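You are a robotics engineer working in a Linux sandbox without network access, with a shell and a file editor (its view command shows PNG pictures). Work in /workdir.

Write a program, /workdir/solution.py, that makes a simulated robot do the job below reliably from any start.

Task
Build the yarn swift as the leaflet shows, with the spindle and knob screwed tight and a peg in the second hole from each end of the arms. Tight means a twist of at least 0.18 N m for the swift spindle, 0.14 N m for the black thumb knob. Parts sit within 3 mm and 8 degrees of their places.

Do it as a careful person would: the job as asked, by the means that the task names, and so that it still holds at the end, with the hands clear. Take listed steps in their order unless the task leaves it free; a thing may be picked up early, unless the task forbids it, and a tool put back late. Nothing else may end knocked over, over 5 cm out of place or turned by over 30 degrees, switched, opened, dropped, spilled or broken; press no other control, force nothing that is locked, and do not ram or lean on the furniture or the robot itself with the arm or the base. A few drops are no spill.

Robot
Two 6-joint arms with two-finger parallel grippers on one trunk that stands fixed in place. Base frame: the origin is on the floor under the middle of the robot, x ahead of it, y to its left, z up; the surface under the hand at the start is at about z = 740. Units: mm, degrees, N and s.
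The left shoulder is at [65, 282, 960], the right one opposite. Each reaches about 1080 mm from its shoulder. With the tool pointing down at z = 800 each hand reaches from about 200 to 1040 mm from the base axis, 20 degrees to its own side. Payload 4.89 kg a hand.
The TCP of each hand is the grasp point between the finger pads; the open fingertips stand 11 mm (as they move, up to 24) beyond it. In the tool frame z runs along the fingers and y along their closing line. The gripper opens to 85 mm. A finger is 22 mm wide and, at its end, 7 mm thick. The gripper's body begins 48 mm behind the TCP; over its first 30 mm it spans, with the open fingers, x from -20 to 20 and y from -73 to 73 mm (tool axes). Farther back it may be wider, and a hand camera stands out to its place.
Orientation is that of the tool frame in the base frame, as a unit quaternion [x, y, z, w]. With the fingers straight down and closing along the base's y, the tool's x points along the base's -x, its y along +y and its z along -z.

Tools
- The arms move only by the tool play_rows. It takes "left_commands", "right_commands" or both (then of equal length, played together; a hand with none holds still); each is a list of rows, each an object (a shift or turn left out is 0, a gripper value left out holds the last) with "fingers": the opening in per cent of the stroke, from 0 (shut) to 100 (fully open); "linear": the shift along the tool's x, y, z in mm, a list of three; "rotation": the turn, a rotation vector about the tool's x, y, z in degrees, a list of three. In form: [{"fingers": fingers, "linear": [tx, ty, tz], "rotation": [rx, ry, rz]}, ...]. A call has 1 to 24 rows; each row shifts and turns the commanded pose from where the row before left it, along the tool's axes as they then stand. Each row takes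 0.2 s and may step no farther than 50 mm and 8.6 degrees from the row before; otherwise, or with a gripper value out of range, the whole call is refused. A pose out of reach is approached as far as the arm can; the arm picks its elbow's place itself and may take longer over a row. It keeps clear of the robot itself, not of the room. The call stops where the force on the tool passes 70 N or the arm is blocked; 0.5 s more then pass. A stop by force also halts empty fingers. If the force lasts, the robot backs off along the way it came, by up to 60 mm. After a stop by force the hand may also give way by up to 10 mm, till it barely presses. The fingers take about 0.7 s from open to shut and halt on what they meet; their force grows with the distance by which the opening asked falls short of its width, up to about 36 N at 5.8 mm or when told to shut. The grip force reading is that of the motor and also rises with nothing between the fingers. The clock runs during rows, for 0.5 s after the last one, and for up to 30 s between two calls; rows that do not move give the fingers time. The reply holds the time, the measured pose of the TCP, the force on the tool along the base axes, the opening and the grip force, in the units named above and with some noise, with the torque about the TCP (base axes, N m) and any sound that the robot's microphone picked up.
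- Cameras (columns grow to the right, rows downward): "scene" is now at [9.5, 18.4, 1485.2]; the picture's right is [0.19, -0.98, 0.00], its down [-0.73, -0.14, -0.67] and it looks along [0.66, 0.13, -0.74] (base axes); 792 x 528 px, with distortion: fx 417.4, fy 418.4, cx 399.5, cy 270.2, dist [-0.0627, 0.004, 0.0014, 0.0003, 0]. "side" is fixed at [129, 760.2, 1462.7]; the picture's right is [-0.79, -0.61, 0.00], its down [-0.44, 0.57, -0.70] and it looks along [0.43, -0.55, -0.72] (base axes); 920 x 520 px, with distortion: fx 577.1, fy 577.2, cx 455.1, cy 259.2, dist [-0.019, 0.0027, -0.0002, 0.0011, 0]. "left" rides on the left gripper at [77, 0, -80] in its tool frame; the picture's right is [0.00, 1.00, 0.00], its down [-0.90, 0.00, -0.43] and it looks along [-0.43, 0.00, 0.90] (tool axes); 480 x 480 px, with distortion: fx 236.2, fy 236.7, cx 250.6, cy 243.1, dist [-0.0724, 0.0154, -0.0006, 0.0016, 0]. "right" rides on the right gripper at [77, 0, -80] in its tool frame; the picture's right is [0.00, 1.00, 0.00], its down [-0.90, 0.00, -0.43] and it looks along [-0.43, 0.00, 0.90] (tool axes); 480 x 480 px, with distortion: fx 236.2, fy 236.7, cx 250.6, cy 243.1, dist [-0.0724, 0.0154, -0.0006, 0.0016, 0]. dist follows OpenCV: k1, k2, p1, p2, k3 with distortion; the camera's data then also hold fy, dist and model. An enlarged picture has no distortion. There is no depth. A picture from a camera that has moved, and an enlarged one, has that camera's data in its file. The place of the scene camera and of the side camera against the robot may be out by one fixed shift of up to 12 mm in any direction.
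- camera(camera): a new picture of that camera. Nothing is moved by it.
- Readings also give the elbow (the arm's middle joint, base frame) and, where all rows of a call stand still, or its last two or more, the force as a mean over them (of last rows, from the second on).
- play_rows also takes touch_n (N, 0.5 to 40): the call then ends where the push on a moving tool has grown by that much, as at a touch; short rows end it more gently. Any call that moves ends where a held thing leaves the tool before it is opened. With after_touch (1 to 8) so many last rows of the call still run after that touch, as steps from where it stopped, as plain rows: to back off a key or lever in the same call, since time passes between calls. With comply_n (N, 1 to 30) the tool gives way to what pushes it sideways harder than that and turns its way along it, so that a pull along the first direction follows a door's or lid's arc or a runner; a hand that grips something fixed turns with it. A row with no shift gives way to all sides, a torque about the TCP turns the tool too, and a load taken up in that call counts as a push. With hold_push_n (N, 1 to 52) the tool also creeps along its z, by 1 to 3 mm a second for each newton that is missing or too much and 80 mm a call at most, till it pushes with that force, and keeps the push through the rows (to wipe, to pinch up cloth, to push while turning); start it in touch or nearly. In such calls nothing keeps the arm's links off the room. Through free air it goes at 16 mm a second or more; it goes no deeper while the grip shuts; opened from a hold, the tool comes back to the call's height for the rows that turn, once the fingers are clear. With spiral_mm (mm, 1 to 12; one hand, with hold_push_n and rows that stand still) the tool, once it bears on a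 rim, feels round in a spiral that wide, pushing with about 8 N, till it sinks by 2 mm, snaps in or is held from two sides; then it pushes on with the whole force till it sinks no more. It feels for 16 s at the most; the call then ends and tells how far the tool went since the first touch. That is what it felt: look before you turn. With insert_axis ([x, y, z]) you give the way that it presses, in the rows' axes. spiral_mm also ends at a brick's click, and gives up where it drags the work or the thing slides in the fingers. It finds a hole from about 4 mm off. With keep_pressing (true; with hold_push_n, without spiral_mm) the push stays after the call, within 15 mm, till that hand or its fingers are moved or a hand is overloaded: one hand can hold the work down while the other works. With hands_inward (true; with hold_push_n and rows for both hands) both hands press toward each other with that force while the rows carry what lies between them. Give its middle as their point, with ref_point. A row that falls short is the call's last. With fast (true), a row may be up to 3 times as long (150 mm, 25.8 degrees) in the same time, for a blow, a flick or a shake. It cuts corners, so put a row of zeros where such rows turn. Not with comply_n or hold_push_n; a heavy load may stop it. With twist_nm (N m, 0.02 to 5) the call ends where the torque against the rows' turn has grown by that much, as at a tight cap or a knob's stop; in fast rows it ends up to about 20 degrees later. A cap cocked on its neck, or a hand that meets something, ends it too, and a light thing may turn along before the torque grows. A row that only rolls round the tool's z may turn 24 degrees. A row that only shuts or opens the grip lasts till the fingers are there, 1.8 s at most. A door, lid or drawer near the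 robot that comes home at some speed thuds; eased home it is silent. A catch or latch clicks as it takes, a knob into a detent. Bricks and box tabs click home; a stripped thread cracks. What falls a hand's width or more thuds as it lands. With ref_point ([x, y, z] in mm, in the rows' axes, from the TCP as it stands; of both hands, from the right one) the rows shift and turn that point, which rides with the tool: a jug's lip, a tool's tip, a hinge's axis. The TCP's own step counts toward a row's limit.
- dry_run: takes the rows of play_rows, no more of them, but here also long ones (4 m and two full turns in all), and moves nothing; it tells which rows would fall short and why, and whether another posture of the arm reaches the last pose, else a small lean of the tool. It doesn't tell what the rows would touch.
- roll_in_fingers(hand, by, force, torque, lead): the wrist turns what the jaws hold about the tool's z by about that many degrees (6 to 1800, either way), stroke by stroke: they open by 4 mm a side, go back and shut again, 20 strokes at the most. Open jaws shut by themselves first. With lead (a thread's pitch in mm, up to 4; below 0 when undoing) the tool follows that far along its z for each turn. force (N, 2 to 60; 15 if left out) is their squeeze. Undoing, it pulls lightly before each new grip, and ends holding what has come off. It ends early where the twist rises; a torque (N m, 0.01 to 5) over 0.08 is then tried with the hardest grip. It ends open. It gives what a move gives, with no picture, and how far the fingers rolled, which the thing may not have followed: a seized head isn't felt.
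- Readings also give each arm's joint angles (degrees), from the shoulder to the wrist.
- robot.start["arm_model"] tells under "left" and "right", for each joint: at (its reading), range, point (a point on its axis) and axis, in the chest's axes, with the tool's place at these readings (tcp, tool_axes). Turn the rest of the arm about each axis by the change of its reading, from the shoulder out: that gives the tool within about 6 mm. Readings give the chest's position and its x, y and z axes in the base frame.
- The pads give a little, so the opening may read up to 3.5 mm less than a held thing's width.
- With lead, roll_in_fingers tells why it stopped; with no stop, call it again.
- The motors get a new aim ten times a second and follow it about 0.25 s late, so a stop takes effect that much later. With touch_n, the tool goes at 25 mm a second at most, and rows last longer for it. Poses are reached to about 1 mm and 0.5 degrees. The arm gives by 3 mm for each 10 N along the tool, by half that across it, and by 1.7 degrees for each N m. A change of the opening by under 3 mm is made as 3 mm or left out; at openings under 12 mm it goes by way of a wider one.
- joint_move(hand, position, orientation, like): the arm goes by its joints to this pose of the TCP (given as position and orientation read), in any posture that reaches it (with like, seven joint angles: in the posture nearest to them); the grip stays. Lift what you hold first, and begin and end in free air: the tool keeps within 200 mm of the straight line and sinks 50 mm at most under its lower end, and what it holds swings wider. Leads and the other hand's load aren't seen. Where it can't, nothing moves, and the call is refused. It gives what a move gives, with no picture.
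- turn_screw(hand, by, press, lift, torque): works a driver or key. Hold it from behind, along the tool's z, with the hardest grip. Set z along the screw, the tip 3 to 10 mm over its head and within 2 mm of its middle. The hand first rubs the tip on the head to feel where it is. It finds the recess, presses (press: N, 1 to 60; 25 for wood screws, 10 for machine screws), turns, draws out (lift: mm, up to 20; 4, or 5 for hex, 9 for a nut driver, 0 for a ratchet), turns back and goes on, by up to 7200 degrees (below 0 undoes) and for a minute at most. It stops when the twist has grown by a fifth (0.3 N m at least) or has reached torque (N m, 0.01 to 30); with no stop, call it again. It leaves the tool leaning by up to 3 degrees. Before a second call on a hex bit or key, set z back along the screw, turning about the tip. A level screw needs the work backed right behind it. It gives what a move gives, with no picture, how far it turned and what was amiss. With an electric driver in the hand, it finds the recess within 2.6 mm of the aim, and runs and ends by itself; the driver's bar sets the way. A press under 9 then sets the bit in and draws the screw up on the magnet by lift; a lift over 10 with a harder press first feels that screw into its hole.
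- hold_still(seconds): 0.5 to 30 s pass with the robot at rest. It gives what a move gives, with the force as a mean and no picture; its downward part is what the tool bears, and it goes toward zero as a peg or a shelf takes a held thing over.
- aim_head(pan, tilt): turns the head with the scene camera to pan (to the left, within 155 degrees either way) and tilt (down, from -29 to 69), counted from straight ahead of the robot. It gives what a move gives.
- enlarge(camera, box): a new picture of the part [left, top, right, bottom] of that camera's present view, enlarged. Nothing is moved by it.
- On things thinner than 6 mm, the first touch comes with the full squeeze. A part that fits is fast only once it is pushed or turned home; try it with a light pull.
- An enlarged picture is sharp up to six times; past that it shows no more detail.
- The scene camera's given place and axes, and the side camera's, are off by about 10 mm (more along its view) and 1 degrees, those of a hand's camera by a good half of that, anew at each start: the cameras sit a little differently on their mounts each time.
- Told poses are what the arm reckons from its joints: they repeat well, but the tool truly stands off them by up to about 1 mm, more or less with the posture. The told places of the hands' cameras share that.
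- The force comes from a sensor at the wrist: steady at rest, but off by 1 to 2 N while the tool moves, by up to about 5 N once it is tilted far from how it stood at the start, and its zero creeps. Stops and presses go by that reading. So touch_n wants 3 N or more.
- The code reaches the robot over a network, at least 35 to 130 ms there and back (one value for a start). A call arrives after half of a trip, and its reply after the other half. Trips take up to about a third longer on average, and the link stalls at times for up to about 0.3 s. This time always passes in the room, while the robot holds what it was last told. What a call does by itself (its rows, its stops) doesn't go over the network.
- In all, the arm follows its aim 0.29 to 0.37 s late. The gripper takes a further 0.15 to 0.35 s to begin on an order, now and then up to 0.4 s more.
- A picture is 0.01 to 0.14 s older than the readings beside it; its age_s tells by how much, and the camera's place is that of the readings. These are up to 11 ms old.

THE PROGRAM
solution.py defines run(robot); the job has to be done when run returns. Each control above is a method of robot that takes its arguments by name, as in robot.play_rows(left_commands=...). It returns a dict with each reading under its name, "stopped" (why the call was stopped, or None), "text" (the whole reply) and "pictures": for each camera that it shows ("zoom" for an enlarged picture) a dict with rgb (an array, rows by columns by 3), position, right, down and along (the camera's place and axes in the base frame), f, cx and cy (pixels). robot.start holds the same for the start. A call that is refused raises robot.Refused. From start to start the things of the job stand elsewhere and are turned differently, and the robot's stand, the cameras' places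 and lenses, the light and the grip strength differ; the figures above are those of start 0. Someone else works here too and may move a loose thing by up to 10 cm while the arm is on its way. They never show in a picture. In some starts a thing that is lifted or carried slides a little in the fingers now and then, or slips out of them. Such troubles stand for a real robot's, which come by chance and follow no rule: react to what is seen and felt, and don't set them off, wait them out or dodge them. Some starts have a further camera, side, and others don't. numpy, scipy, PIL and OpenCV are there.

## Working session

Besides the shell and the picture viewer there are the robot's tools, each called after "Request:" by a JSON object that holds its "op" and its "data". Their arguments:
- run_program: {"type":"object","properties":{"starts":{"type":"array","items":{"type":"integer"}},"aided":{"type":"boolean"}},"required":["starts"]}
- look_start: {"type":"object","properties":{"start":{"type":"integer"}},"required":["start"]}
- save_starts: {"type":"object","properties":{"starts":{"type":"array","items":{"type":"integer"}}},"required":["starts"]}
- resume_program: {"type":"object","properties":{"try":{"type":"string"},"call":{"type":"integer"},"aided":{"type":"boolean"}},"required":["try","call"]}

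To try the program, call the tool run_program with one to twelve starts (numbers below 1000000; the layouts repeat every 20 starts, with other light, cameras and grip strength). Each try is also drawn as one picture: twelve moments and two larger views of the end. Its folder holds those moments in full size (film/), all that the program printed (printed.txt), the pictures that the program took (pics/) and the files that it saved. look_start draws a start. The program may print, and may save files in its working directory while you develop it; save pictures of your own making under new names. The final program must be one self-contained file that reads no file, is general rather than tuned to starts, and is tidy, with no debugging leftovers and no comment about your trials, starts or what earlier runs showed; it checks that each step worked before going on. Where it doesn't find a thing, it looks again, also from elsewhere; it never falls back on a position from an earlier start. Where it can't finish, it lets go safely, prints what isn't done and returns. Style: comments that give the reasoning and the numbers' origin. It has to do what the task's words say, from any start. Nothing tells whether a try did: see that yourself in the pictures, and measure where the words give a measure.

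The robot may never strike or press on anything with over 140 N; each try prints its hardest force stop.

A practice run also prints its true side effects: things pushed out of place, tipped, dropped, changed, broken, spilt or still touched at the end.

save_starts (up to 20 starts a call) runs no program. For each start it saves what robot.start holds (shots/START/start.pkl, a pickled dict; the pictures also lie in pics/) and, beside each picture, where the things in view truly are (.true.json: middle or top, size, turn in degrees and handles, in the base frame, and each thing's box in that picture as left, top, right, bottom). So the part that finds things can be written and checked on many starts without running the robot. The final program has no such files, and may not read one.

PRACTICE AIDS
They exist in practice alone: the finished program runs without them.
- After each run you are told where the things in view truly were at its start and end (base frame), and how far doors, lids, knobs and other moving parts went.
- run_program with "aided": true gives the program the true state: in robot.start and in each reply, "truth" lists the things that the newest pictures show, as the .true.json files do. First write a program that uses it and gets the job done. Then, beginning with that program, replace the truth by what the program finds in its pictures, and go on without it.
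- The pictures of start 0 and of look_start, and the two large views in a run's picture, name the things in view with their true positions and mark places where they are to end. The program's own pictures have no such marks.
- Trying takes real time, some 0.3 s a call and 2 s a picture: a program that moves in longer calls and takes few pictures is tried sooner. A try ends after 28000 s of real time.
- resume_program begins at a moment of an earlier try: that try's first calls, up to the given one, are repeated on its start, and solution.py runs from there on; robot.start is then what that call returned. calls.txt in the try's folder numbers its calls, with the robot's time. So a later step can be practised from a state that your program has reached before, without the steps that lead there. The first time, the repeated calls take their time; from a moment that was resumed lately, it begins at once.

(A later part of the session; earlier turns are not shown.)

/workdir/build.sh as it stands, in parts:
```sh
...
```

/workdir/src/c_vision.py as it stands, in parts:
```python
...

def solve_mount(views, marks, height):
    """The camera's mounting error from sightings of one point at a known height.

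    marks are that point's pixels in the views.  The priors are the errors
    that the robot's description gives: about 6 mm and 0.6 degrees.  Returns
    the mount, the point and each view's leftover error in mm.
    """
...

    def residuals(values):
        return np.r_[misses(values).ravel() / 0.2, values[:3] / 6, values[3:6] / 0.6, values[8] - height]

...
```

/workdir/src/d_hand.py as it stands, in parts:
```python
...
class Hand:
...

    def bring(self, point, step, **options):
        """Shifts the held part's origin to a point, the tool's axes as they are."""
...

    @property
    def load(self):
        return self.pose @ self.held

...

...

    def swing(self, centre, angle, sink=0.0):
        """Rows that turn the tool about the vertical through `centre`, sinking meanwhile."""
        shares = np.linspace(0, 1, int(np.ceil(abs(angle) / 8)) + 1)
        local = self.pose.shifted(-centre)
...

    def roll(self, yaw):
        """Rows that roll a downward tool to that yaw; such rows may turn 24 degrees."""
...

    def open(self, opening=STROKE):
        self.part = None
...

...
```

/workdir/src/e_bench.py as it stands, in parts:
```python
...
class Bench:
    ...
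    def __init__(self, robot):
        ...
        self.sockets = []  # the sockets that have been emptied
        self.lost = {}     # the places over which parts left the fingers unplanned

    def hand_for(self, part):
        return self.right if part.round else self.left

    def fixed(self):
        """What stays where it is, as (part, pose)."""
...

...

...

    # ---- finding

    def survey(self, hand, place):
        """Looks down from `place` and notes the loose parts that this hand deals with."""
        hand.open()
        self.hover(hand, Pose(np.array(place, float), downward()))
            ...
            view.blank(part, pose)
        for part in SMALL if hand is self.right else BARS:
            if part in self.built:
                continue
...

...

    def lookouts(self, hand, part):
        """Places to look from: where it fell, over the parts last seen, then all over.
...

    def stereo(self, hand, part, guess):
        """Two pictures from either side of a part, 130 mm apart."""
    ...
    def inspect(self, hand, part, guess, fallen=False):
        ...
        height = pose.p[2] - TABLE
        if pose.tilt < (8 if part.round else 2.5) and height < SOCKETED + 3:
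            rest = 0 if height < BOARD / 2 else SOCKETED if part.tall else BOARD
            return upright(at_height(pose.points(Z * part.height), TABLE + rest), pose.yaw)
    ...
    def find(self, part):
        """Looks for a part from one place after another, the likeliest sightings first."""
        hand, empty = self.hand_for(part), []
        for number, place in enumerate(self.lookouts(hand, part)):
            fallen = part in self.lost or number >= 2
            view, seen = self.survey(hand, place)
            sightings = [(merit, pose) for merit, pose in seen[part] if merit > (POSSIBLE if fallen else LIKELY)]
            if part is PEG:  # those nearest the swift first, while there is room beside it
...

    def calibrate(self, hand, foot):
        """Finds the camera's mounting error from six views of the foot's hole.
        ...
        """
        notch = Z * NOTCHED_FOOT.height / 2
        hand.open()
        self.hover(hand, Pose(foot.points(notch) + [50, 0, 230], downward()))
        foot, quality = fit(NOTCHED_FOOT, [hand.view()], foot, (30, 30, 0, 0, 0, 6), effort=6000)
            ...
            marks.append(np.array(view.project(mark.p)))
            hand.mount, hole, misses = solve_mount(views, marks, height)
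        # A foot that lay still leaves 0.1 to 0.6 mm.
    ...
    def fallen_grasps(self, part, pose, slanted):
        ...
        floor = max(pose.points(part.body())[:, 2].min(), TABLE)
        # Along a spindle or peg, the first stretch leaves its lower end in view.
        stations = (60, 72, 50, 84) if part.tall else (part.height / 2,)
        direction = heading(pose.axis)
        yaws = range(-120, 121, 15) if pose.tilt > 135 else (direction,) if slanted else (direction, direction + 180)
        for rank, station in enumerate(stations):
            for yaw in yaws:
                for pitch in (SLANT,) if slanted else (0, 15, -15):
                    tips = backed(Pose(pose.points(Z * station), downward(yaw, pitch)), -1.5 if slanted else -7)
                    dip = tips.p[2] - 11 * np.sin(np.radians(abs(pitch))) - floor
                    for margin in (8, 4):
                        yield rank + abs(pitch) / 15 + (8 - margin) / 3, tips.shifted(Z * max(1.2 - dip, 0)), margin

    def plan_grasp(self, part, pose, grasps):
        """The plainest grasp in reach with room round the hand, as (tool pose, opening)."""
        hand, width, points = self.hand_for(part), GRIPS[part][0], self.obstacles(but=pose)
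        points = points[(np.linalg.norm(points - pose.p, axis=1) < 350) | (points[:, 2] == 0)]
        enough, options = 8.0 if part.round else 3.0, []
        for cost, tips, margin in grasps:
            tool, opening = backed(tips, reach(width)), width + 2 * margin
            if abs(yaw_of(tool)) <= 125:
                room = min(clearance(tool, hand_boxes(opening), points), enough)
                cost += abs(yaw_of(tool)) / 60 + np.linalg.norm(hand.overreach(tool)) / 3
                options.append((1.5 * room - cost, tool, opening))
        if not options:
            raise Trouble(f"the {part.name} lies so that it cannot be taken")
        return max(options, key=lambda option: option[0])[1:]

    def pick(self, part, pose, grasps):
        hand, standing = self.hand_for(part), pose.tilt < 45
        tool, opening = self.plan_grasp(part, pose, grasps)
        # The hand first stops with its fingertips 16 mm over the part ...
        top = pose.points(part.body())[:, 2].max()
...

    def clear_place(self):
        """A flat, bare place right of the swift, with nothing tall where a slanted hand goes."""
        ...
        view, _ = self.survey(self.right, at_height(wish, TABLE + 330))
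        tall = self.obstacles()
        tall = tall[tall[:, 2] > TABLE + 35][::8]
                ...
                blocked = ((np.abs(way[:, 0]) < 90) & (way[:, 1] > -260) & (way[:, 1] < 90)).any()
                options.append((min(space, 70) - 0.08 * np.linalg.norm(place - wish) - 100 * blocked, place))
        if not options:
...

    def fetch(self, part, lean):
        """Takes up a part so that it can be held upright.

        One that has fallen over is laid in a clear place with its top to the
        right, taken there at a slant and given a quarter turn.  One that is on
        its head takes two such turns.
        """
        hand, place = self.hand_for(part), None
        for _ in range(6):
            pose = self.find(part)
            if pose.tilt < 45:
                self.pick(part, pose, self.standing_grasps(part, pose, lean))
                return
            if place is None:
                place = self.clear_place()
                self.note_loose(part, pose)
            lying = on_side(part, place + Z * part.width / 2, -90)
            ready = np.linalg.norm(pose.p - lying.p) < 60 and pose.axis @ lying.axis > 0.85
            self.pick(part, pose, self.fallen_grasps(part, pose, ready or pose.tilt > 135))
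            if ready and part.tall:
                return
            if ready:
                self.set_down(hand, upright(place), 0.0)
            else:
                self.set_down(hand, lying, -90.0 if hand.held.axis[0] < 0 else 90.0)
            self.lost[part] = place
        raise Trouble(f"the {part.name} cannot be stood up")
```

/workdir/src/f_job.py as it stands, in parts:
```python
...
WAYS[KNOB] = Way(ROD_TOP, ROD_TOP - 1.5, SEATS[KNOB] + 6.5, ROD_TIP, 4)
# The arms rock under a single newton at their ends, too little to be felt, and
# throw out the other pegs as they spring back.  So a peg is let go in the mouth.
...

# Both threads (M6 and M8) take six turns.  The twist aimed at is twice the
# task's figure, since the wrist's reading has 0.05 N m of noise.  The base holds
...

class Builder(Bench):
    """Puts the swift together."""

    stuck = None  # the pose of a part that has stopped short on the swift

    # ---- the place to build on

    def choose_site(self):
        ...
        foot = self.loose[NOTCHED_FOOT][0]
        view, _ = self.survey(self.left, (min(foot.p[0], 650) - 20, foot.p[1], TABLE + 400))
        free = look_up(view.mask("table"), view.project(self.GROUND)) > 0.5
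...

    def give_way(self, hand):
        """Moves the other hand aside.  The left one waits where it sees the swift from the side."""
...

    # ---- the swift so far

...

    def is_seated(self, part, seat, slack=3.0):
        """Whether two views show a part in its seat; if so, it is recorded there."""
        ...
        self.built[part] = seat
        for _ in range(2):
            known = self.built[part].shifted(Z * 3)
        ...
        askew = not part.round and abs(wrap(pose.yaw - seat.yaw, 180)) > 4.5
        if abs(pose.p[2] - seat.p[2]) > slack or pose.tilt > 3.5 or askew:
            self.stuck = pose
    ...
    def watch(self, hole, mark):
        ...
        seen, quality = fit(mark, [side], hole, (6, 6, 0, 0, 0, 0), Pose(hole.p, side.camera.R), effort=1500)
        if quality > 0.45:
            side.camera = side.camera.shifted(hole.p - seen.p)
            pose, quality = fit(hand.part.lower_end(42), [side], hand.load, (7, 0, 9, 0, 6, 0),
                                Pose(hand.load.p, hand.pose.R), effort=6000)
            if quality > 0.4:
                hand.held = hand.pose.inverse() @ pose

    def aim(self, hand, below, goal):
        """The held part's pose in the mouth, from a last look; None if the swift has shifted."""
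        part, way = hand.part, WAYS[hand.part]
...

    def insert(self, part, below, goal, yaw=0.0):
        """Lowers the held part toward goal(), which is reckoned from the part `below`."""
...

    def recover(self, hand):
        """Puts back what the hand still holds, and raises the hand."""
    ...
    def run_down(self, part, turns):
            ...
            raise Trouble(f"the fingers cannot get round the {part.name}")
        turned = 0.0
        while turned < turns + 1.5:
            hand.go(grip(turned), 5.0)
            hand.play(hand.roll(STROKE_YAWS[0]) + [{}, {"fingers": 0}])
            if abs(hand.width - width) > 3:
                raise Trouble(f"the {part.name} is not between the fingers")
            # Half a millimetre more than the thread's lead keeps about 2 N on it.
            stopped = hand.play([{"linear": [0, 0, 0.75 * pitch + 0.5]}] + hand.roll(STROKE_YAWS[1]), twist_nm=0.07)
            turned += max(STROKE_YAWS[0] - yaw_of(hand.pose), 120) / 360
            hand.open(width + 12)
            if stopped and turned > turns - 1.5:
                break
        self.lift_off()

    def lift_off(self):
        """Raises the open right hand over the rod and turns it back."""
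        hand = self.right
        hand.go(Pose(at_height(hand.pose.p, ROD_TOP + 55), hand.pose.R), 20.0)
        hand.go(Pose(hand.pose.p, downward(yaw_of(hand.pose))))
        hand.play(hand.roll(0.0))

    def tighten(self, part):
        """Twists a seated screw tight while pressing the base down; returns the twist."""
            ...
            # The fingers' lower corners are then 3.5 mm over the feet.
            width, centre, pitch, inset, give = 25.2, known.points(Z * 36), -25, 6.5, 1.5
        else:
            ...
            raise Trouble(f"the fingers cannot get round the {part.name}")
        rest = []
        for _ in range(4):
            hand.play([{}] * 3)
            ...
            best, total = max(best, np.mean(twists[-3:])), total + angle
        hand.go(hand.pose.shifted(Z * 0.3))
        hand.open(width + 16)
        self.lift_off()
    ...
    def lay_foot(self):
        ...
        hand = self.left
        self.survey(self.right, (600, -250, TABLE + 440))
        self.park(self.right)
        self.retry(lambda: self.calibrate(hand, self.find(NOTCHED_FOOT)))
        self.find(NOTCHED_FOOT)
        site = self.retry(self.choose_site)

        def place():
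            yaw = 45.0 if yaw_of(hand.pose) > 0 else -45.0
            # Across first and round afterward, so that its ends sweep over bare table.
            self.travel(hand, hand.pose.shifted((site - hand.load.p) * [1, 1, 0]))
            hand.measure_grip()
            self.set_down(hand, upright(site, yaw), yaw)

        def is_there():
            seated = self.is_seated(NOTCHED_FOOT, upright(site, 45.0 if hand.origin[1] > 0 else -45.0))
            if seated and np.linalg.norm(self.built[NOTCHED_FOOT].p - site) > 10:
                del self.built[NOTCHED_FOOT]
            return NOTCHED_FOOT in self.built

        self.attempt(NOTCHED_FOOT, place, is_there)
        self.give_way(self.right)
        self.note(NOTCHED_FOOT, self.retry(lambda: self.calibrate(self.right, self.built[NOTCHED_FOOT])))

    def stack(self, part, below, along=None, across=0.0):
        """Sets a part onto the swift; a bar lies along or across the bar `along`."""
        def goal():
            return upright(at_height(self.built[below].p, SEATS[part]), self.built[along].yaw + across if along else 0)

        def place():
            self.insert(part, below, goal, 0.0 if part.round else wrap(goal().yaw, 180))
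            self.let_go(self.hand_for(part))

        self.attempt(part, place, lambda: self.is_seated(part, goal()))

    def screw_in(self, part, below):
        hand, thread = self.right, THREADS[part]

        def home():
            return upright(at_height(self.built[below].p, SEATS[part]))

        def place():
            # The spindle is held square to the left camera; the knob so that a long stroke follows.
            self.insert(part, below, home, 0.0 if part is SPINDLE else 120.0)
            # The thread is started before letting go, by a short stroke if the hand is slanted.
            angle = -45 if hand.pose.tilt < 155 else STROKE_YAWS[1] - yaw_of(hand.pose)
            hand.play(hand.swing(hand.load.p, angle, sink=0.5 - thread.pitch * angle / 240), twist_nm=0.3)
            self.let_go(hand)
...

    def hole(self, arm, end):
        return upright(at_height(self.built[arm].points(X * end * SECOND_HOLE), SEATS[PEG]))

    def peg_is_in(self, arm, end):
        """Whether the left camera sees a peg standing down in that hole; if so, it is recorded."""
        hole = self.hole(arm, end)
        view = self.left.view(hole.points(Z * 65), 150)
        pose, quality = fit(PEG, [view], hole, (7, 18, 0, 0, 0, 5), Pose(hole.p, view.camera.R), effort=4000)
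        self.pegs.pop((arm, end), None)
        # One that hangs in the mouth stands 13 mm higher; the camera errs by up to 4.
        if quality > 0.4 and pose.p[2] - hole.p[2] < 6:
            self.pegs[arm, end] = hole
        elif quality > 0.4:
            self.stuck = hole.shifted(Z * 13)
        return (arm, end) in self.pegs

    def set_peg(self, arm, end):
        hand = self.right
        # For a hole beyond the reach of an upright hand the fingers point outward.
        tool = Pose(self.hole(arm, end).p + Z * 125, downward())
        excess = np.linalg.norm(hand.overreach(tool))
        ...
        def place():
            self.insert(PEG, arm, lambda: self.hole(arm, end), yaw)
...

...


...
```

```bash
cd /workdir && awk '$1>1249' runs/017_start3/log.txt | cut -c1-160 | grep -v bring | grep -v "inspect peg q 0.[0-4]" | grep -v "   spot" | uniq -f3 | grep -E "grasp|>>>|shut|STOP|TEXT|clear|peg_is_in|aim|watch peg q|measure" | head -90
```

```text
1259.6 c890   shut w 13.7 [679.4  12.8 772.1]
1266.8 c893        r {'touch_n': 5} STOP p [ 486.  -174.4  794.2] yaw -90.0 F [ 0.1 -0.6  1.4] Tz 0.04 w 13.7
1278.5 c902   grasp peg [ 490.9 -107.7  753.4] tilt 88.7 yaw -89.6 tool yaw -90 lean 52 open 23.5 clear 8.2
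1295.6 c912   shut w 13.7 [ 491.8 -197.8  770.8]
1306.8 c917   fit#191 measure_grip peg q 0.66 [614.3 262.1 852.4] tilt 0.5 yaw 50.5 d [-0.5 -0.7 -0.7] | ERR [ 0.3 -0.4 -0.6] tilt 1
1306.8 c918   fit#192 aim peg hole q 0.03 [615.2 261.8 829. ] tilt 0.0 yaw 0.0 d [ 1.7 -1.6  0. ] | ERR [-24.4  35.8]
1316.3 c925   fit#195 measure_grip peg q 0.59 [641.  225.3 854.9] tilt 0.3 yaw 50.8 d [-0.2 -0.2 -0.1] | ERR [-0.2 -0.8 -0.1] tilt 1
1316.3 c926   fit#196 aim peg hole q 0.82 [640.3 224.1 829. ] tilt 0.0 yaw 0.0 d [ 0.2 -0.3  0. ] | ERR [ 0.6 -1.9]
1316.3 c927   fit#198 watch peg q 0.77 [640.4 224.5 855.5] tilt 0.2 yaw 50.8 d [-0.6 -0.8  0.6] | ERR [-0.7 -1.3  0.5] tilt 1
1326.8 c937   fit#199 peg_is_in peg q 0.65 [642.8 223.3 814.7] tilt 0.5 yaw 0.3 d [ 2.8 -1.   1.7] | ERR [ 0.3 -2.7  1.7] tilt 1
1326.8 c938   fit#200 peg_is_in peg q 0.14 [441.1 266.7 822.1] tilt 1.6 yaw -1.0 d [ 5.1 -5.6  9.1] | ERR [-203.4   41.7    9.1] tilt 1
1354.3 c962   clear place [ 534. -154.  746.]
1354.3 c962   grasp peg [434.6 -98.2 753.5] tilt 88.6 yaw -91.5 tool yaw 88 lean 15 open 31.5 clear 7.8
1365.8 c969   shut w 15.1 [ 433.3 -153.4  773.5]
1377.3 c975        r {'touch_n': 4} STOP p [ 534.2 -155.6  773.4] yaw 90.4 F [0.5 0.5 0.9] Tz 0.05 w 15.1
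1389.8 c985   grasp peg [329.4  39.2 746.7] tilt 88.6 yaw -26.0 tool yaw -26 lean 0 open 31.5 clear 8.7
1403.4 c995   shut w 15.1 [382.9  12.1 765.5]
1412.3 c1000        r {'touch_n': 5} STOP p [ 533.6 -161.3  787.4] yaw -90.3 F [ 0.2 -0.4  2. ] Tz 0.06 w 15.1
1423.5 c1009   grasp peg [ 534.7 -100.8  768.1] tilt 87.2 yaw -90.4 tool yaw -90 lean 52 open 31.5 clear 15.6
1439.0 c1018   shut w 14.4 [ 533.9 -178.6  786.4]
1449.8 c1023   fit#224 measure_grip peg q 0.45 [436.3 271.6 852.2] tilt 2.1 yaw 0.1 d [ 0.9 -0.8 -1.6] | ERR [ 2.2 -0.  -1.9] tilt 1
1449.8 c1024   fit#225 aim peg hole q 0.15 [436.8 272.3 829. ] tilt 0.0 yaw 0.0 d [0.8 0.  0. ] | ERR [-41.3 -26.2]
1457.5 c1031   fit#228 measure_grip peg q 0.61 [476.6 298.4 855.7] tilt 1.3 yaw 0.5 d [-1.3  0.3  1.3] | ERR [ 0.5 -0.  -0.3] tilt 1
1457.5 c1032   fit#229 aim peg hole q 0.81 [476.7 297.8 829. ] tilt 0.0 yaw 0.0 d [-0.2  0.8  0. ] | ERR [-1.4 -0.7]
1457.5 c1033   fit#231 watch peg q 0.67 [475.5 298.4 856.7] tilt 1.6 yaw 0.5 d [-1.1 -0.   1. ] | ERR [-0.9 -0.   0.7] tilt 1
1468.3 c1043   fit#232 peg_is_in peg q 0.71 [476.2 296.7 813.6] tilt 0.2 yaw -0.2 d [-0.8 -0.3  0.6] | ERR [-1.  -1.3  0.5] tilt 0
1468.3 c1044   fit#233 peg_is_in peg q 0.11 [571.1  67.4 799. ] tilt 2.6 yaw 1.6 d [  0.5   8.6 -14. ] | ERR [ -69.6 -158.6  -14.1] tilt 0
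1500.2 c1072   clear place [ 630. -122.  746.]
1500.2 c1072   grasp peg [534.8 -99.8 753.7] tilt 88.9 yaw -89.8 tool yaw -90 lean 15 open 31.5 clear 8.2
1513.7 c1080   shut w 14.4 [ 534.9 -175.8  774.6]
1525.3 c1086        r {'touch_n': 4} STOP p [ 629.4 -144.6  774.3] yaw -89.9 F [-0.1 -0.7  2. ] Tz 0.05 w 14.4
1539.9 c1096   grasp peg [630.3 -69.6 753. ] tilt 88.6 yaw -90.1 tool yaw -90 lean 52 open 31.5 clear 6.3
1557.6 c1106   shut w 13.7 [ 629.8 -158.9  770.2]
1566.7 c1110   fit#252 measure_grip peg q 0.60 [571.3  58.  852.6] tilt 1.0 yaw -0.6 d [ 1.4 -0.4 -2.1] | ERR [ 2.2  0.2 -2.4] tilt 1
1566.7 c1111   fit#253 aim peg hole q 0.84 [570.8  59.  829. ] tilt 0.0 yaw 0.0 d [0.2 0.3 0. ] | ERR [-1.2 -1.3]
1566.7 c1112   fit#255 watch peg q 0.72 [568.6  58.  854.5] tilt 0.9 yaw -0.6 d [-2.7 -0.   1.9] | ERR [-0.5  0.2  0.5] tilt 1
1577.5 c1122   fit#256 peg_is_in peg q 0.11 [575.4  67.5 798.8] tilt 1.6 yaw 1.0 d [  4.8   8.7 -14.2] | ERR [-31.2  55.5 102.8] tilt 89
1577.5 c1122 >>> the peg is not in its place
1607.5 c1148   clear place [ 494. -154.  746.]
1607.5 c1148   grasp peg [637.9 375.6 747.8] tilt 89.4 yaw -143.1 tool yaw 37 lean 0 open 31.5 clear 10.4
1619.5 c1156        r {'touch_n': 6} STOP p [589.2 337.7 786.9] yaw 37.1 F [-1.1 -0.8  2.6] Tz 0.03 w 31.9
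1620.4 c1157 >>> the fingers met something beside the peg; starting this step again
1637.9 c1170   clear place [ 494. -154.  746.]
1637.9 c1170   grasp peg [638.3 375.8 747. ] tilt 89.1 yaw -143.1 tool yaw 37 lean 0 open 31.5 clear 10.9
1650.1 c1178        r {'touch_n': 6} STOP p [588.8 338.  786.9] yaw 37.2 F [-0.4  0.   2.1] Tz 0.04 w 31.6
1651.0 c1179 >>> the fingers met something beside the peg; starting this step again
1668.9 c1192   clear place [ 494. -154.  746.]
1668.9 c1192   grasp peg [638.  375.9 747.5] tilt 89.5 yaw -143.1 tool yaw 37 lean 0 open 31.5 clear 10.8
1681.0 c1200        r {'touch_n': 6} STOP p [589.7 337.8 787.1] yaw 37.0 F [-0.5 -0.1  2. ] Tz 0.05 w 31.2
1681.9 c1201 >>> the fingers met something beside the peg; starting this step again
1700.7 c1214   clear place [ 494. -154.  746.]
1700.7 c1214   grasp peg [638.6 376.1 747. ] tilt 89.7 yaw -143.1 tool yaw 37 lean 0 open 31.5 clear 11.3
1715.7 c1223        r {'touch_n': 6} STOP p [588.8 338.2 787. ] yaw 37.0 F [-1.1 -0.2  2.7] Tz 0.03 w 31.6
1716.6 c1224 >>> the fingers met something beside the peg; starting this step again
1735.1 c1237   clear place [ 494. -154.  746.]
1735.1 c1237   grasp peg [638.3 375.7 747.3] tilt 89.9 yaw -143.1 tool yaw 37 lean 0 open 31.5 clear 10.9
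1746.1 c1244 >>> the right arm cannot reach its pose; starting this step again
1766.5 c1261   clear place [ 494. -154.  746.]
1766.5 c1261   grasp peg [638.3 375.7 747.3] tilt 89.5 yaw -143.1 tool yaw 37 lean 0 open 31.5 clear 10.9
1777.4 c1268 >>> the right arm cannot reach its pose; starting this step again
1799.8 c1285   clear place [ 494. -154.  746.]
1799.8 c1285   grasp peg [638.4 376.  746.9] tilt 89.6 yaw -143.1 tool yaw 37 lean 0 open 31.5 clear 11.1
1810.5 c1292 >>> the right arm cannot reach its pose; starting this step again
1813.0 c1294 >>> stopped, because the peg could not be fitted
1813.0 c1294 >>> not done: set the four pegs
```

```bash
cd /workdir && cp -r src src_v2 && python3 - <<'EOF'
import re
def sub(fn, old, new):
    s=open(fn).read(); assert s.count(old)==1,(fn,old[:60],s.count(old)); open(fn,'w').write(s.replace(old,new))
def between(fn, start, end, new):
    s=open(fn).read(); assert s.count(start)==1,(fn,start,s.count(start)); i=s.index(start); j=s.index(end,i); open(fn,'w').write(s[:i]+new+s[j:])

c='src/c_vision.py'
sub(c,'def solve_mount(views, marks, height):','def solve_mount(views, marks, height, doubt):')
sub(c,'''from sightings of one point at a known height.

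    marks are that point's pixels in the views.  The priors are the errors
    that the robot's description gives: about 6 mm and 0.6 degrees.  Returns
    the mount, the point and each view's leftover error in mm.''','''from sightings of one point.

    marks are that point's pixels in the views; its height is known to within
    `doubt`.  The priors are the errors that the robot's description gives:
    about 6 mm and 0.6 degrees.  Returns the mount, the point and each view's
    leftover error in mm.''')
sub(c,'values[3:6] / 0.6, values[8] - height]','values[3:6] / 0.6, (values[8] - height) / doubt]')

d='src/d_hand.py'
between(d,'    def bring(self','    @property\n    def load','''    def land(self, point):
        """Brings the held part's origin exactly to a point, with 4 mm of free air round it.

        A joint ignores a change of under 0.06 degrees, a millimetre at the hand.
        So each correction is made by way of a detour, which moves all joints.
        """
        detour = turn(Z * heading(self.pose.p - self.base)) @ [-4, 4, 4]
        for _ in range(4):
            self.play([{"linear": (self.pose.R.T @ shift).tolist()}
                       for shift in (point - self.load.p + detour, -detour)])
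            if np.linalg.norm((point - self.load.p)[:2]) < 0.25:
                return

    def lower(self, z, step, **options):
        """Takes the held part straight down (or up) to a height; sideways it then keeps to 0.3 mm."""
        return self.go(self.pose.shifted(Z * (z - self.load.p[2])), step, **options)

    def feel(self):
        """The mean force at rest, which is steady to about 0.15 N."""
        self.play([{}] * 4)
        return self.force

''')
between(d,'    def roll(self','    def open(','''    def roll(self, yaw, step=23.0):
        """Rows that roll a downward tool to that yaw; such rows may turn 24 degrees."""
        angle = yaw_of(self.pose) - yaw
        count = int(np.ceil(abs(angle) / step)) or 1
        return [{"rotation": [0, 0, angle / count]}] * count

''')

e='src/e_bench.py'
sub(e,'''        self.lost = {}     # the places over which parts left the fingers unplanned
''','''        self.lost = {}     # the places over which parts left the fingers unplanned
        self.working = None
''')
sub(e,'''    def fixed(self):''','''    def other(self, hand):
        return self.left if hand is self.right else self.right

    def fixed(self):''')
sub(e,'''    # ---- finding

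    def survey(self, hand, place):
        """Looks down from `place` and notes the loose parts that this hand deals with."""
        hand.open()''','''    def use(self, hand):
        """Moves the other hand aside.  The left one waits where it sees the swift from the side."""
        if hand is self.working:
            return
        self.park(self.other(hand))
        if hand is self.right and NOTCHED_FOOT in self.built:
            # Pitched like this, its own fingers hide nothing up to the pegs' tops.
            axes, camera = downward(-90, -45), self.built[NOTCHED_FOOT].p + [0, 450, 330]
            self.left.open()
            self.travel(self.left, Pose(camera - axes @ self.left.eye.p, axes))
        self.working = hand

    # ---- finding

    def survey(self, hand, place, parts):
        """Looks down from `place` and notes where those parts lie."""
        self.use(hand)
        hand.open()''')
sub(e,'        for part in SMALL if hand is self.right else BARS:\n','        for part in parts:\n')
between(e,'    def lookouts(self','    def stereo(','''    def lookouts(self, part):
        """Hands and places to look from: where it fell, over the parts last seen, then all over.

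        The camera sees from 20 degrees behind the vertical to 37 ahead, so the
        hand stands short of the farthest part.
        """
        own = self.hand_for(part)
        if part in self.lost:
            yield own, at_height(self.lost[part], TABLE + 330)
        known = np.array([pose.p for other in (SMALL if part.round else BARS) for pose in self.loose[other]])
        if len(known):
            far, centre = known[:, 0].max(), (known.min(0) + known.max(0)) / 2
            if part.round:
                yield own, (min(far - 105, centre[0] + 40), centre[1], TABLE + 330)
            else:
                yield own, (centre[0], centre[1], TABLE + 400)
        for hand in (own, self.other(own)):
            for x, y, z in ((600, 250, 440), (480, -150, 340), (720, -150, 340), (720, 100, 340),
                            (480, 100, 340), (480, 420, 340), (720, 400, 340)):
                yield hand, (x, hand.outward * y, TABLE + z)

''')
sub(e,'''        if pose.tilt < (8 if part.round else 2.5) and height < SOCKETED + 3:
''','''        # A narrow bar's roll is judged less well than its slope.
        slope, roll = np.degrees(np.abs(pose.R[2, :2]))
        if (pose.tilt < 8 if part.round else slope < 1.8 and roll < 4.5) and height < SOCKETED + 3:
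''')
sub(e,'''        hand, empty = self.hand_for(part), []
        for number, place in enumerate(self.lookouts(hand, part)):
            fallen = part in self.lost or number >= 2
            view, seen = self.survey(hand, place)
''','''        empty = []
        for number, (hand, place) in enumerate(self.lookouts(part)):
            fallen = part in self.lost or number >= 2
            view, seen = self.survey(hand, place, SMALL if part.round else BARS)
''')
sub(e,'    def calibrate(self, hand, foot):','    def calibrate(self, hand, foot, doubt):')
sub(e,'''        notch = Z * NOTCHED_FOOT.height / 2
        hand.open()''','''        notch = Z * NOTCHED_FOOT.height / 2
        self.use(hand)
        hand.open()''')
sub(e,'solve_mount(views, marks, height)','solve_mount(views, marks, height, doubt)')
between(e,'        # Along a spindle or peg, the first','    def pick(self','''        # Along a spindle or peg, the first stretch leaves its lower end in view.
        stations = (60, 50, 72, 84) + (() if slanted else (30, 97)) if part.tall else (part.height / 2,)
        direction = heading(pose.axis)
        if pose.tilt > 135:
            ways = [(0, yaw) for yaw in range(-120, 121, 15)]
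        else:  # taken askew, a long part turns into line as the fingers shut
            ways = [(abs(skew) / 8, direction + skew + back) for back in ((0,) if slanted else (0, 180))
                    for skew in ((0, 20, -20) if part.tall and not slanted else (0,))]
        for rank, station in enumerate(stations):
            for cost, yaw in ways:
                for pitch in (SLANT,) if slanted else (0, 15, -15, 30, -30):
                    tips = backed(Pose(pose.points(Z * station), downward(yaw, pitch)), -1.5 if slanted else -7)
                    tips = tips.shifted(Z * max(floor + 1.2 + 11 * np.sin(np.radians(abs(pitch))) - tips.p[2], 0))
                    for margin in (9,) if cost else (8, 4):
                        yield cost + rank + abs(pitch) / 15 + abs(8 - margin) / 3, tips, margin

    def plan_grasp(self, hand, part, pose, grasps):
        """The plainest grasp in reach with room round the hand, as (tool pose, opening); else None."""
        width, points = GRIPS[part][0], self.obstacles(but=pose)
        points = points[(np.linalg.norm(points - pose.p, axis=1) < 350) | (points[:, 2] == 0)]
        enough, options = 8.0 if part.round else 3.0, []
        for cost, tips, margin in grasps:
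            tool, opening = backed(tips, reach(width)), width + 2 * margin
            excess = np.linalg.norm(hand.overreach(tool))
            if abs(yaw_of(tool)) <= 125 and excess < 12:
                room = min(clearance(tool, hand_boxes(opening), points), enough)
                if room > -2:  # the boxes are that much larger than the hand
                    options.append((1.5 * room - cost - abs(yaw_of(tool)) / 60 - excess / 3, tool, opening))
        return max(options, key=lambda option: option[0])[1:] if options else None

''')
sub(e,'''    def pick(self, part, pose, grasps):
        hand, standing = self.hand_for(part), pose.tilt < 45
        tool, opening = self.plan_grasp(part, pose, grasps)
''','''    def pick(self, hand, part, pose, grasp):
        if grasp is None:
            raise Trouble(f"the {part.name} lies so that it cannot be taken")
        (tool, opening), standing = grasp, pose.tilt < 45
        self.use(hand)
''')
between(e,'    def clear_place(self','        tall = self.obstacles()','''    def clear_place(self, hand):
        """A flat, bare place in reach of that hand, with nothing tall where the slanted right hand goes."""
        wish = self.built[NOTCHED_FOOT].p + ([-30, -330, 0] if hand is self.right else [-150, -250, 0])
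        view, _ = self.survey(self.right, at_height(wish, TABLE + 330), SMALL)
''')
sub(e,'''                options.append((min(space, 70)''','''                blocked |= np.linalg.norm(place - hand.base) > 850
                options.append((min(space, 70)''')
s=open(e).read(); i=s.index('    def fetch(self')
open(e,'w').write(s[:i]+'''    def fetch(self, part, lean):
        """Takes up a part so that it can be held upright.

        One that has fallen over is laid in a clear place with its top to the
        right, taken there at a slant and given a quarter turn.  One that is on
        its head takes two such turns.  What has rolled out of the right hand's
        reach is brought to the clear place by the left one.
        """
        own, place = self.hand_for(part), None
        for _ in range(6):
            pose = self.find(part)
            standing = pose.tilt < 45
            ready = (place is not None and not standing and np.linalg.norm(middle(part, pose).p - place) < 70
                     and pose.axis[1] < -0.85)
            for hand in (own, self.left):
                grasp = self.plan_grasp(hand, part, pose, self.standing_grasps(part, pose, lean) if standing
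                                        else self.fallen_grasps(part, pose, ready or pose.tilt > 135))
                if grasp:
                    break
            final = hand is own and (standing or ready and part.tall)
            if grasp and not final and place is None:
                place = self.clear_place(hand)
                self.note_loose(part, pose)
            self.pick(hand, part, pose, grasp)
            if final:
                return
            if standing or ready:
                self.set_down(hand, upright(place), 0.0)
            else:
                lying = on_side(part, place + Z * part.width / 2, -90)
                self.set_down(hand, lying, -90.0 if hand.held.axis[0] < 0 else 90.0)
            self.lost[part] = place
        raise Trouble(f"the {part.name} cannot be stood up")
''')

f='src/f_job.py'
between(f,'# The arms rock under a single','# Both threads','''WAYS[PEG] = Way(ARMS_TOP, ARMS_TOP - 12, SEATS[PEG] + 1.5, PEG_HOLE, 3)

''')
between(f,'# Both threads','class Builder','''# Both threads (M6 and M8) take six turns.  The twist aimed at is about twice
# the task's figure, since the wrist's reading includes friction.  The base holds
# 0.034 N m on the table for each newton of weight and press, which sets the press.
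Thread = namedtuple("Thread", "pitch needed aim press")
THREADS = {SPINDLE: Thread(1.0, 0.18, 0.40, 10.0), KNOB: Thread(1.25, 0.14, 0.29, 5.0)}
TURNS = 6
STROKE_YAWS = 145.0, -120.0  # keeps the last joint inside its range of 175 either way


''')
sub(f,'''    stuck = None  # the pose of a part that has stopped short on the swift
''','''    stuck = None              # the pose of a part that has stopped short on the swift
    side_error = np.zeros(3)  # by how much the waiting left camera is off at the swift
''')
sub(f,'foot.p[1], TABLE + 400))','foot.p[1], TABLE + 400), BARS)')
between(f,'    def give_way(self','    # ---- the swift so far','')
between(f,'    def is_seated(self','        for _ in range(2):','''    def follow_feet(self):
        """Notes how far the feet have turned along with a screw, which is clockwise."""
        foot = self.built[NOTCHED_FOOT]
        pose, quality = fit(NOTCHED_FOOT, [self.left.view(foot.p, 330)], foot @ upright((0, 0, 0), -35),
                            (5, 5, 0, 0, 0, 42), effort=6000)
        if quality > 0.25:
            for part, across in ((NOTCHED_FOOT, 0), (CROSS_FOOT, 90)):
                self.built[part] = upright(foot.p, pose.yaw + across)

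    def is_seated(self, part, seat, slack=3.0):
        """Whether two views show a part in its seat; if so, it is recorded there."""
        hand, lean = self.hand_for(part), 0 if part.round else 6
        self.built[part] = seat
''')
sub(f,"if abs(pose.p[2] - seat.p[2]) > slack or pose.tilt > 3.5 or askew:","if abs(pose.p[2] - seat.p[2]) > slack or pose.tilt > 5.5 or askew:")
between(f,'        if quality > 0.45:\n            side.camera','    def aim(self','''        if quality > 0.45:
            self.side_error = seen.p - hole.p
        side.camera = side.camera.shifted(-self.side_error)
        pose, quality = fit(hand.part.lower_end(42), [side], hand.load, (7, 0, 9, 0, 6, 0),
                            Pose(hand.load.p, hand.pose.R), effort=6000)
        if quality > 0.4:
            hand.held = hand.pose.inverse() @ pose

''')
between(f,'    def insert(self','    def recover(self','''    def approach(self, hand, below, goal, yaw, shift, spin=0.0):
        """Lines the held part up just over its mouth; goal() is reckoned from the part `below`."""
        part = hand.part
        # A disc or a bar is first held to one side, where it does not hide its target.
        aside = turn(Z * yaw) @ ([0, 0, 0] if part.tall else [45, 0, 0] if part.round else [0, 55, 0])
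        for _ in range(4):
            over = Pose(at_height(goal().p, WAYS[part].mouth + 25) + aside, goal().R)
            self.hover(hand, hand.holding_pose(over, yaw))
            mouth = self.aim(hand, below, goal)
            if mouth:
                mouth = mouth.shifted(shift) @ upright((0, 0, 0), spin)
                hand.go(hand.holding_pose(mouth.shifted(Z * 15), yaw))
                hand.land(mouth.p + Z * 8)
                return
            if not self.look_over(hand, below):
                raise GiveUp(f"the {below.name} is no longer in its place")
        raise Trouble(f"the place for the {part.name} cannot be made out")

    def insert(self, part, below, goal, yaw=0.0):
        """Lowers the held part into the swift under a touch guard."""
        hand, way = self.hand_for(part), WAYS[part]
        # Should it meet the rim, it tries round about; the first steps lie
        # along the tool's x, in which the camera judges the part least well.
        for dx, dy, spin in ((0, 0, 0), (0, 0, 0), (1.5, 0, 1), (-1.5, 0, -1), (0, 1.5, 0), (0, -1.5, 0),
                             (3, 0, 2), (-3, 0, -2)):
            self.approach(hand, below, goal, yaw, turn(Z * yaw) @ [dx, dy, 0], spin)
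            # Slowly through the mouth and onto the seat; a disc goes faster in between.
            for z, step in ((way.mouth - 6, 1.2), (way.end + 4, 4.0 if part.round else 1.2), (way.end, 1.0)):
                z = max(z, way.end)
                if hand.load.p[2] > z + 0.8 and hand.lower(z, step, touch_n=way.touch):
                    break
            if hand.load.p[2] < way.engaged:
                return
            print(f"the {part.name} stopped {hand.load.p[2] - way.end:.0f} mm short; trying again")
            hand.lower(way.mouth + 14, 3.0)
        raise Trouble(f"the {part.name} does not go in")

    def insert_peg(self, arm, end, yaw):
        """Eases the held peg all the way into its hole.

        The loose arms tip under 0.6 N at the hole, far below any touch guard, and
        a jolt shakes the other pegs out.  So the peg is not dropped in, and goes
        down in short steps with the force read at rest after each.  It is aimed
        a little outward: a tipping arm moves its hole that way, and frees itself.
        """
        hand, way = self.right, WAYS[PEG]
        shift = self.built[arm].R @ X * end * 0.5
        for _ in range(8):
            self.approach(hand, arm, lambda: self.hole(arm, end), yaw, shift)
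            hand.lower(way.mouth, 1.5)
            free = hand.feel()
            for z in way.mouth - np.array([2, 3.3, 4.6, 6.5, 9, 12, way.mouth - way.end]):
                touched = hand.lower(z, 0.7, touch_n=way.touch)
                push = hand.feel() - free
                if touched or np.linalg.norm(push[:2]) > 0.7 or push[2] > 1.1:
                    break
            else:
                return
            print("the peg rubs in its hole; trying again")
            hand.lower(way.mouth + 2, 0.7)
            hand.lower(way.mouth + 14, 4.0)
            shift = shift + 0.7 * unit(push * [1, 1, 0])
        raise Trouble("the peg does not go in")

    def attempt(self, part, place, is_there, lean=0.0):
        """Fetches a part, places it and looks for it in its place, anew after any trouble."""
        hand = self.hand_for(part)
        for _ in range(8):
            stuck, self.stuck, carried = self.stuck, None, False
            try:
                if stuck:
                    grasps = self.standing_grasps(part, stuck, lean)
                    self.pick(hand, part, stuck, self.plan_grasp(hand, part, stuck, grasps))
                else:
                    self.fetch(part, lean)
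                carried = True
                place()
            except Trouble as trouble:
                print(f"{trouble}; starting this step again")
                if isinstance(trouble, Slipped):
                    self.lost[part] = self.working.pose.p
                self.recover(self.working)
                self.use(hand)
            if carried or stuck:
                left_at = hand.pose.p
                if is_there():
                    return
                print(f"the {part.name} is not in its place")
                self.lost.setdefault(part, left_at)
        raise GiveUp(f"the {part.name} could not be fitted")

''')
between(f,'        turned = 0.0\n        while turned','        self.lift_off()\n\n    def lift_off','''        turned = 0.0
        while turned < turns + 1.5:
            hand.go(grip(turned), 5.0)
            hand.play(hand.roll(STROKE_YAWS[0]) + [{}, {"fingers": 0}])
            if abs(hand.width - width) > 3:
                raise Trouble(f"the {part.name} is not between the fingers")
            # Half a millimetre more than the thread's lead keeps about 2 N on it.
            hand.play([{"linear": [0, 0, 0.75 * pitch + 0.5]}])
            # A stop takes 0.3 s, so the last strokes are slow; one that comes
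            # well before the seat can be there is only a jolt.
            last = turned > turns - 1.0
            for _ in range(3):
                stopped = hand.play(hand.roll(STROKE_YAWS[1], 11.5 if last else 23), twist_nm=0.07 if last else 0.12)
                stroke = (STROKE_YAWS[0] - yaw_of(hand.pose)) / 360
                seated = stopped and turned + stroke > turns - 0.15
                if seated or not stopped:
                    break
            turned += max(stroke, 0.3)
            hand.open(width + 12)
            if seated:
                break
''')
between(f,'        rest = []\n','        hand.go(hand.pose.shifted(Z * 0.3))','''        force, torque = np.mean([(hand.feel(), hand.torque) for _ in range(2)], axis=0)
        hand.shut()
        twists, best, total = [0.0], 0.0, 0.0
        # It ends at the aim; or if nothing resists; or once the fingers slip round,
        # whereby they creep down and would come to rub on what lies below.
        while best < thread.aim and total < (66 if best > 0.09 else 24) and hand.pose.p[2] > tool.p[2] - give:
            missing = np.clip(thread.press - (hand.force - force)[2], -6, 8)
            # The arm yields 0.3 mm a newton along the tool and half that across it.
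            press = {"linear": (np.array([0.15, 0.15, 0.3]) * (hand.pose.R.T @ (-Z * missing))).tolist()}
            angle = 0 if missing > 4 and len(twists) < 4 else 3 if max(twists[-2:]) > 0.1 else 6
            hand.play([press] + (hand.swing(centre, -angle) if angle else []) + [{}] * 3)
            lever = np.cross(hand.pose.p - centre, hand.force - force) / 1000
            twists.append(float((hand.torque - torque + lever)[2]))
            best, total = max(best, np.mean(twists[-2:])), total + angle
''')
sub(f,'-25, 6.5, 1.5','-25, 6.5, 2.2')
sub(f,'        hand.go(hand.pose.shifted(Z * 0.3))\n','')
sub(f,'''        self.survey(self.right, (600, -250, TABLE + 440))
        self.park(self.right)
        self.retry(lambda: self.calibrate(hand, self.find(NOTCHED_FOOT)))
''','''        self.survey(self.right, (600, -250, TABLE + 440), SMALL)
        # The foot may lie on a board or on the table, so its height is in doubt at first.
        self.retry(lambda: self.calibrate(hand, self.find(NOTCHED_FOOT), 6.0))
''')
sub(f,'''        self.give_way(self.right)
        self.note(NOTCHED_FOOT, self.retry(lambda: self.calibrate(self.right, self.built[NOTCHED_FOOT])))
''','''        for hand in (self.right, self.left):
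            self.note(NOTCHED_FOOT, self.retry(lambda: self.calibrate(hand, self.built[NOTCHED_FOOT], 0.5)))
''')
between(f,'        def place():\n            # The spindle is held','    def hole(self','''        def place():
            nonlocal turns
            # The spindle is held square to the left camera; the knob so that a long stroke follows.
            self.insert(part, below, home, 0.0 if part is SPINDLE else 120.0)
            # The thread is started before letting go, by a short stroke if the hand is slanted.
            start = yaw_of(hand.pose)
            angle = -45 if hand.pose.tilt < 155 else STROKE_YAWS[1] - start
            hand.play(hand.swing(hand.load.p, angle, sink=0.5 - thread.pitch * angle / 240), twist_nm=0.3)
            turns = TURNS - (start - yaw_of(hand.pose)) / 360
            self.let_go(hand)
            self.lift_off()

        turns = TURNS
        self.attempt(part, place, lambda: self.is_seated(part, home().shifted(Z * turns * thread.pitch), slack=5.0))
        self.note(part, upright(at_height(self.built[part].p, SEATS[part])))
        for tries in range(6):
            try:
                if turns:
                    self.run_down(part, turns)
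                twist = self.tighten(part) if self.look_over(hand, part) else 0.0
                self.follow_feet()
                # Weak fingers slip before the aim; after a second go, a fifth to spare will do.
                if twist > (1.2 if tries else 1.6) * thread.needed and self.is_seated(part, home()):
                    print(f"the {part.name} is tight at {twist:.2f} N m")
                    return
                print(f"the {part.name} is not tight yet")
                turns = 0.0 if 0.12 < twist and not self.stuck else 0.2
            except Trouble as trouble:
                print(f"{trouble}; trying again")
                self.recover(hand)
                turns = min(turns, 2.0)
            self.built.setdefault(part, home())
            self.stuck = None
            self.look_over(hand, part)
        raise GiveUp(f"the {part.name} does not come tight")

    def look_over_arms(self):
        if not (self.look_over(self.right, DARK_ARM) and self.look_over(self.right, PALE_ARM)):
            raise GiveUp("the arms are no longer in their place")

    def square_arms(self):
        """Swings the arms back over the feet, as in the leaflet, if tightening has turned them."""
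        hand = self.right
        for _ in range(3):
            self.look_over_arms()
            arm = self.built[PALE_ARM]
            angle = wrap(self.built[NOTCHED_FOOT].yaw - arm.yaw, 180)
            if abs(angle) < 3:
                return
            # By the end nearest the hand's shoulder, between two holes and 5 mm above its underside.
            ends = [arm @ upright((0, 0, 0), spin) for spin in (0, 90, 180, 270)]
            end = min(ends, key=lambda pose: np.linalg.norm(pose.points(X * 100) - hand.base))
            tool = backed(Pose(end.points([111, 0, 5]), downward(wrap(end.yaw, 180))), reach(PALE_ARM.width))
            hand.open(PALE_ARM.width + 16)
            self.travel(hand, tool.shifted(Z * 35))
            if not hand.go(tool, 4.0, touch_n=5):
                hand.shut()
                hand.play(hand.swing(arm.p, angle, step=2.0))
                hand.open(PALE_ARM.width + 16)
                for part in (PALE_ARM, DARK_ARM):
                    self.built[part] = self.built[part] @ upright((0, 0, 0), angle)
            hand.go(hand.pose.shifted(Z * 50))
        self.look_over_arms()

''')
sub(d,'def swing(self, centre, angle, sink=0.0):','def swing(self, centre, angle, sink=0.0, step=8.0):')
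sub(d,'int(np.ceil(abs(angle) / 8)) + 1)','int(np.ceil(abs(angle) / step)) + 1)')
between(f,'    def peg_is_in(self','    def set_peg(self','''    def peg_is_in(self, arm, end):
        """Whether a peg stands down in that hole; if so, it is recorded.

        The left camera looks first; where something is in its way, the right one.
        """
        hole = self.pegs[arm, end] = self.hole(arm, end)
        view = self.left.view(hole.points(Z * 65), 150)
        pose, quality = fit(PEG, [view], hole.shifted(self.side_error), (7, 14, 0, 0, 0, 4),
                            Pose(hole.p, view.camera.R), effort=4000)
        if quality < 0.5 or abs(pose.p[2] - self.side_error[2] - hole.p[2]) > 2.5:
            pose, quality = fit(PEG, self.stereo(self.right, PEG, hole), hole, (12, 12, 16, 0, 0, 0), effort=5000)
            if quality < 0.45 or pose.p[2] - hole.p[2] > 3:
                self.stuck = pose if quality > 0.45 else None
                del self.pegs[arm, end]
        return (arm, end) in self.pegs

''')
sub(f,'            self.insert(PEG, arm, lambda: self.hole(arm, end), yaw)','            self.insert_peg(arm, end, yaw)')
between(f,'        if not (self.look_over(self.right, DARK_ARM) and self.look_over(self.right, PALE_ARM)):\n            raise GiveUp("the arms are no longer in their place")\n        holes','    def steps(self','''        self.square_arms()
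        holes = [(arm, end) for arm in (PALE_ARM, DARK_ARM) for end in (1, -1)]
        holes.sort(key=lambda hole: -self.hole(*hole).p @ [0.3, 1, 0])
        for _ in range(4):
            for hole in holes:
                if hole not in self.pegs:
                    self.set_peg(*hole)
            self.look_over_arms()
            self.park(self.right)
            if all([self.peg_is_in(*hole) for hole in holes]):
                return
            self.stuck, self.lost[PEG] = None, self.built[KNOB].p
        raise GiveUp("not all pegs stay in their holes")

''')
between(f,'    def steps(self','def run(robot)','''    def steps(self):
        return [("lay the notched foot", self.lay_foot),
                ("fit the cross foot", lambda: self.stack(CROSS_FOOT, NOTCHED_FOOT, NOTCHED_FOOT, 90)),
                ("screw in the spindle", lambda: self.screw_in(SPINDLE, CROSS_FOOT)),
                ("slide on the spacer", lambda: self.stack(SPACER, SPINDLE)),
                ("slide on the nylon ring", lambda: self.stack(RING, SPACER)),
                ("slide on the pale arm", lambda: self.stack(PALE_ARM, RING, NOTCHED_FOOT)),
                ("fit the dark arm", lambda: self.stack(DARK_ARM, PALE_ARM, PALE_ARM, 90)),
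                ("slide on the washer", lambda: self.stack(WASHER, DARK_ARM)),
                ("screw on the knob", lambda: self.screw_in(KNOB, WASHER)),
                ("set the four pegs", self.set_pegs)]


''')
sub(f,'(name, hand, step) in enumerate','(name, step) in enumerate')
sub(f,'            builder.give_way(hand)\n','')
z='src/z_debug.py'
sub(z,"def _survey(b,r,h,p):","def _survey(b,r,h,p,parts):")
between(z,"wrap_method(Hand,'bring'","wrap_method(Hand,'shut'","""wrap_method(Hand,'land',lambda h,r,p:(NOW.update(aim=p),log('       land off',h.load.p-p)))
wrap_method(Hand,'lower',lambda h,r,z,step,**o:log('       lower %.1f off'%z,h.load.p-at_height(NOW['aim'],z),'STOP' if r else '',h.force))
wrap_method(Hand,'feel',lambda h,r:log('       feel',r))
""")
sub(z,"    if o or len(rows)<7 and rows[-1]=={}:","    if 'twist_nm' in o or r or len(rows)<7 and rows[-1]=={} and rows[0]!={}:")
sub(z,"lambda b,r,h,f:log('  mount'","lambda b,r,h,f,d:log('  mount'")
sub(z,"lambda b,r,part,pose,g:log('  grasp',","lambda b,r,h,part,pose,g:log('  no grasp',h.side,part.name,pp(pose)) if r is None else log('  grasp',h.side,")
sub(z,"lambda b,r:log('  clear place',r)","lambda b,r,h:log('  clear place',r)")
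sub(z,"'shut',lambda h,r:log('  shut w',h.width,h.pose.p))","'shut',lambda h,r:log('  shut w',h.width,h.pose.p))\nwrap_method(Builder,'follow_feet',lambda b,r:log('  yaws',[(k,t['yaw']) for k in ('notched','pale','spindle','knob') for t in NOW.get('truth',[]) if k in t['name'].split()]))")
EOF
sh build.sh; grep -n "give_way\|\.bring" src/*.py; grep -n "def calibrate" -A32 src/e_bench.py | head -50
```

```text
1809 ../solution.py
253:    def calibrate(self, hand, foot, doubt):
254-        """Finds the camera's mounting error from six views of the foot's hole.
255-
256-        Turning the hand separates a shift of the camera from the hole's place;
257-        pitching it and changing the distance separate a turn from a shift.
258-        """
259-        notch = Z * NOTCHED_FOOT.height / 2
260-        self.use(hand)
261-        hand.open()
262-        self.hover(hand, Pose(foot.points(notch) + [50, 0, 230], downward()))
263-        foot, quality = fit(NOTCHED_FOOT, [hand.view()], foot, (30, 30, 0, 0, 0, 6), effort=6000)
264-        if quality < GOOD:
265-            raise Trouble("the notched foot is not where it was")
266-        hole, height, views, marks = foot.points(notch), foot.points(notch)[2], [], []
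267-        for yaw, pitch, offset in ((0, 0, (50, 0, 230)), (0, 20, (100, 70, 150)), (0, -20, (-40, -70, 150)),
268-                                   (-50, 0, (40, 0, 140)), (55, 0, (10, 0, 140)), (110, 0, (60, 0, 140))):
269-            yaw *= -hand.outward
270-            self.hover(hand, Pose(hole + turn(Z * yaw) @ offset, downward(yaw, pitch)))
271-            view = hand.view(hole, 90)
272-            mark, _ = fit(FOOT_HOLE, [view], upright(hole), (24, 24, 0, 0, 0, 0), effort=5000)
273-            mark, quality = fit(FOOT_HOLE, [view], mark, (2, 2, 12, 0, 0, 0), Pose(mark.p, view.camera.R), effort=300)
274-            if quality < 0.55:
275-                raise Trouble("the foot's hole was not seen")
276-            views.append(view)
277-            marks.append(np.array(view.project(mark.p)))
278-            hand.mount, hole, misses = solve_mount(views, marks, height, doubt)
279-        # A foot that lay still leaves 0.1 to 0.6 mm.
280-        if misses.max() > 1.2:
281-            hand.mount = np.zeros(6)
282-            raise Trouble("the foot moved while the camera was calibrated")
283-        return upright(at_height(hole, height) - notch, foot.yaw)
284-
285-    # ---- picking
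```

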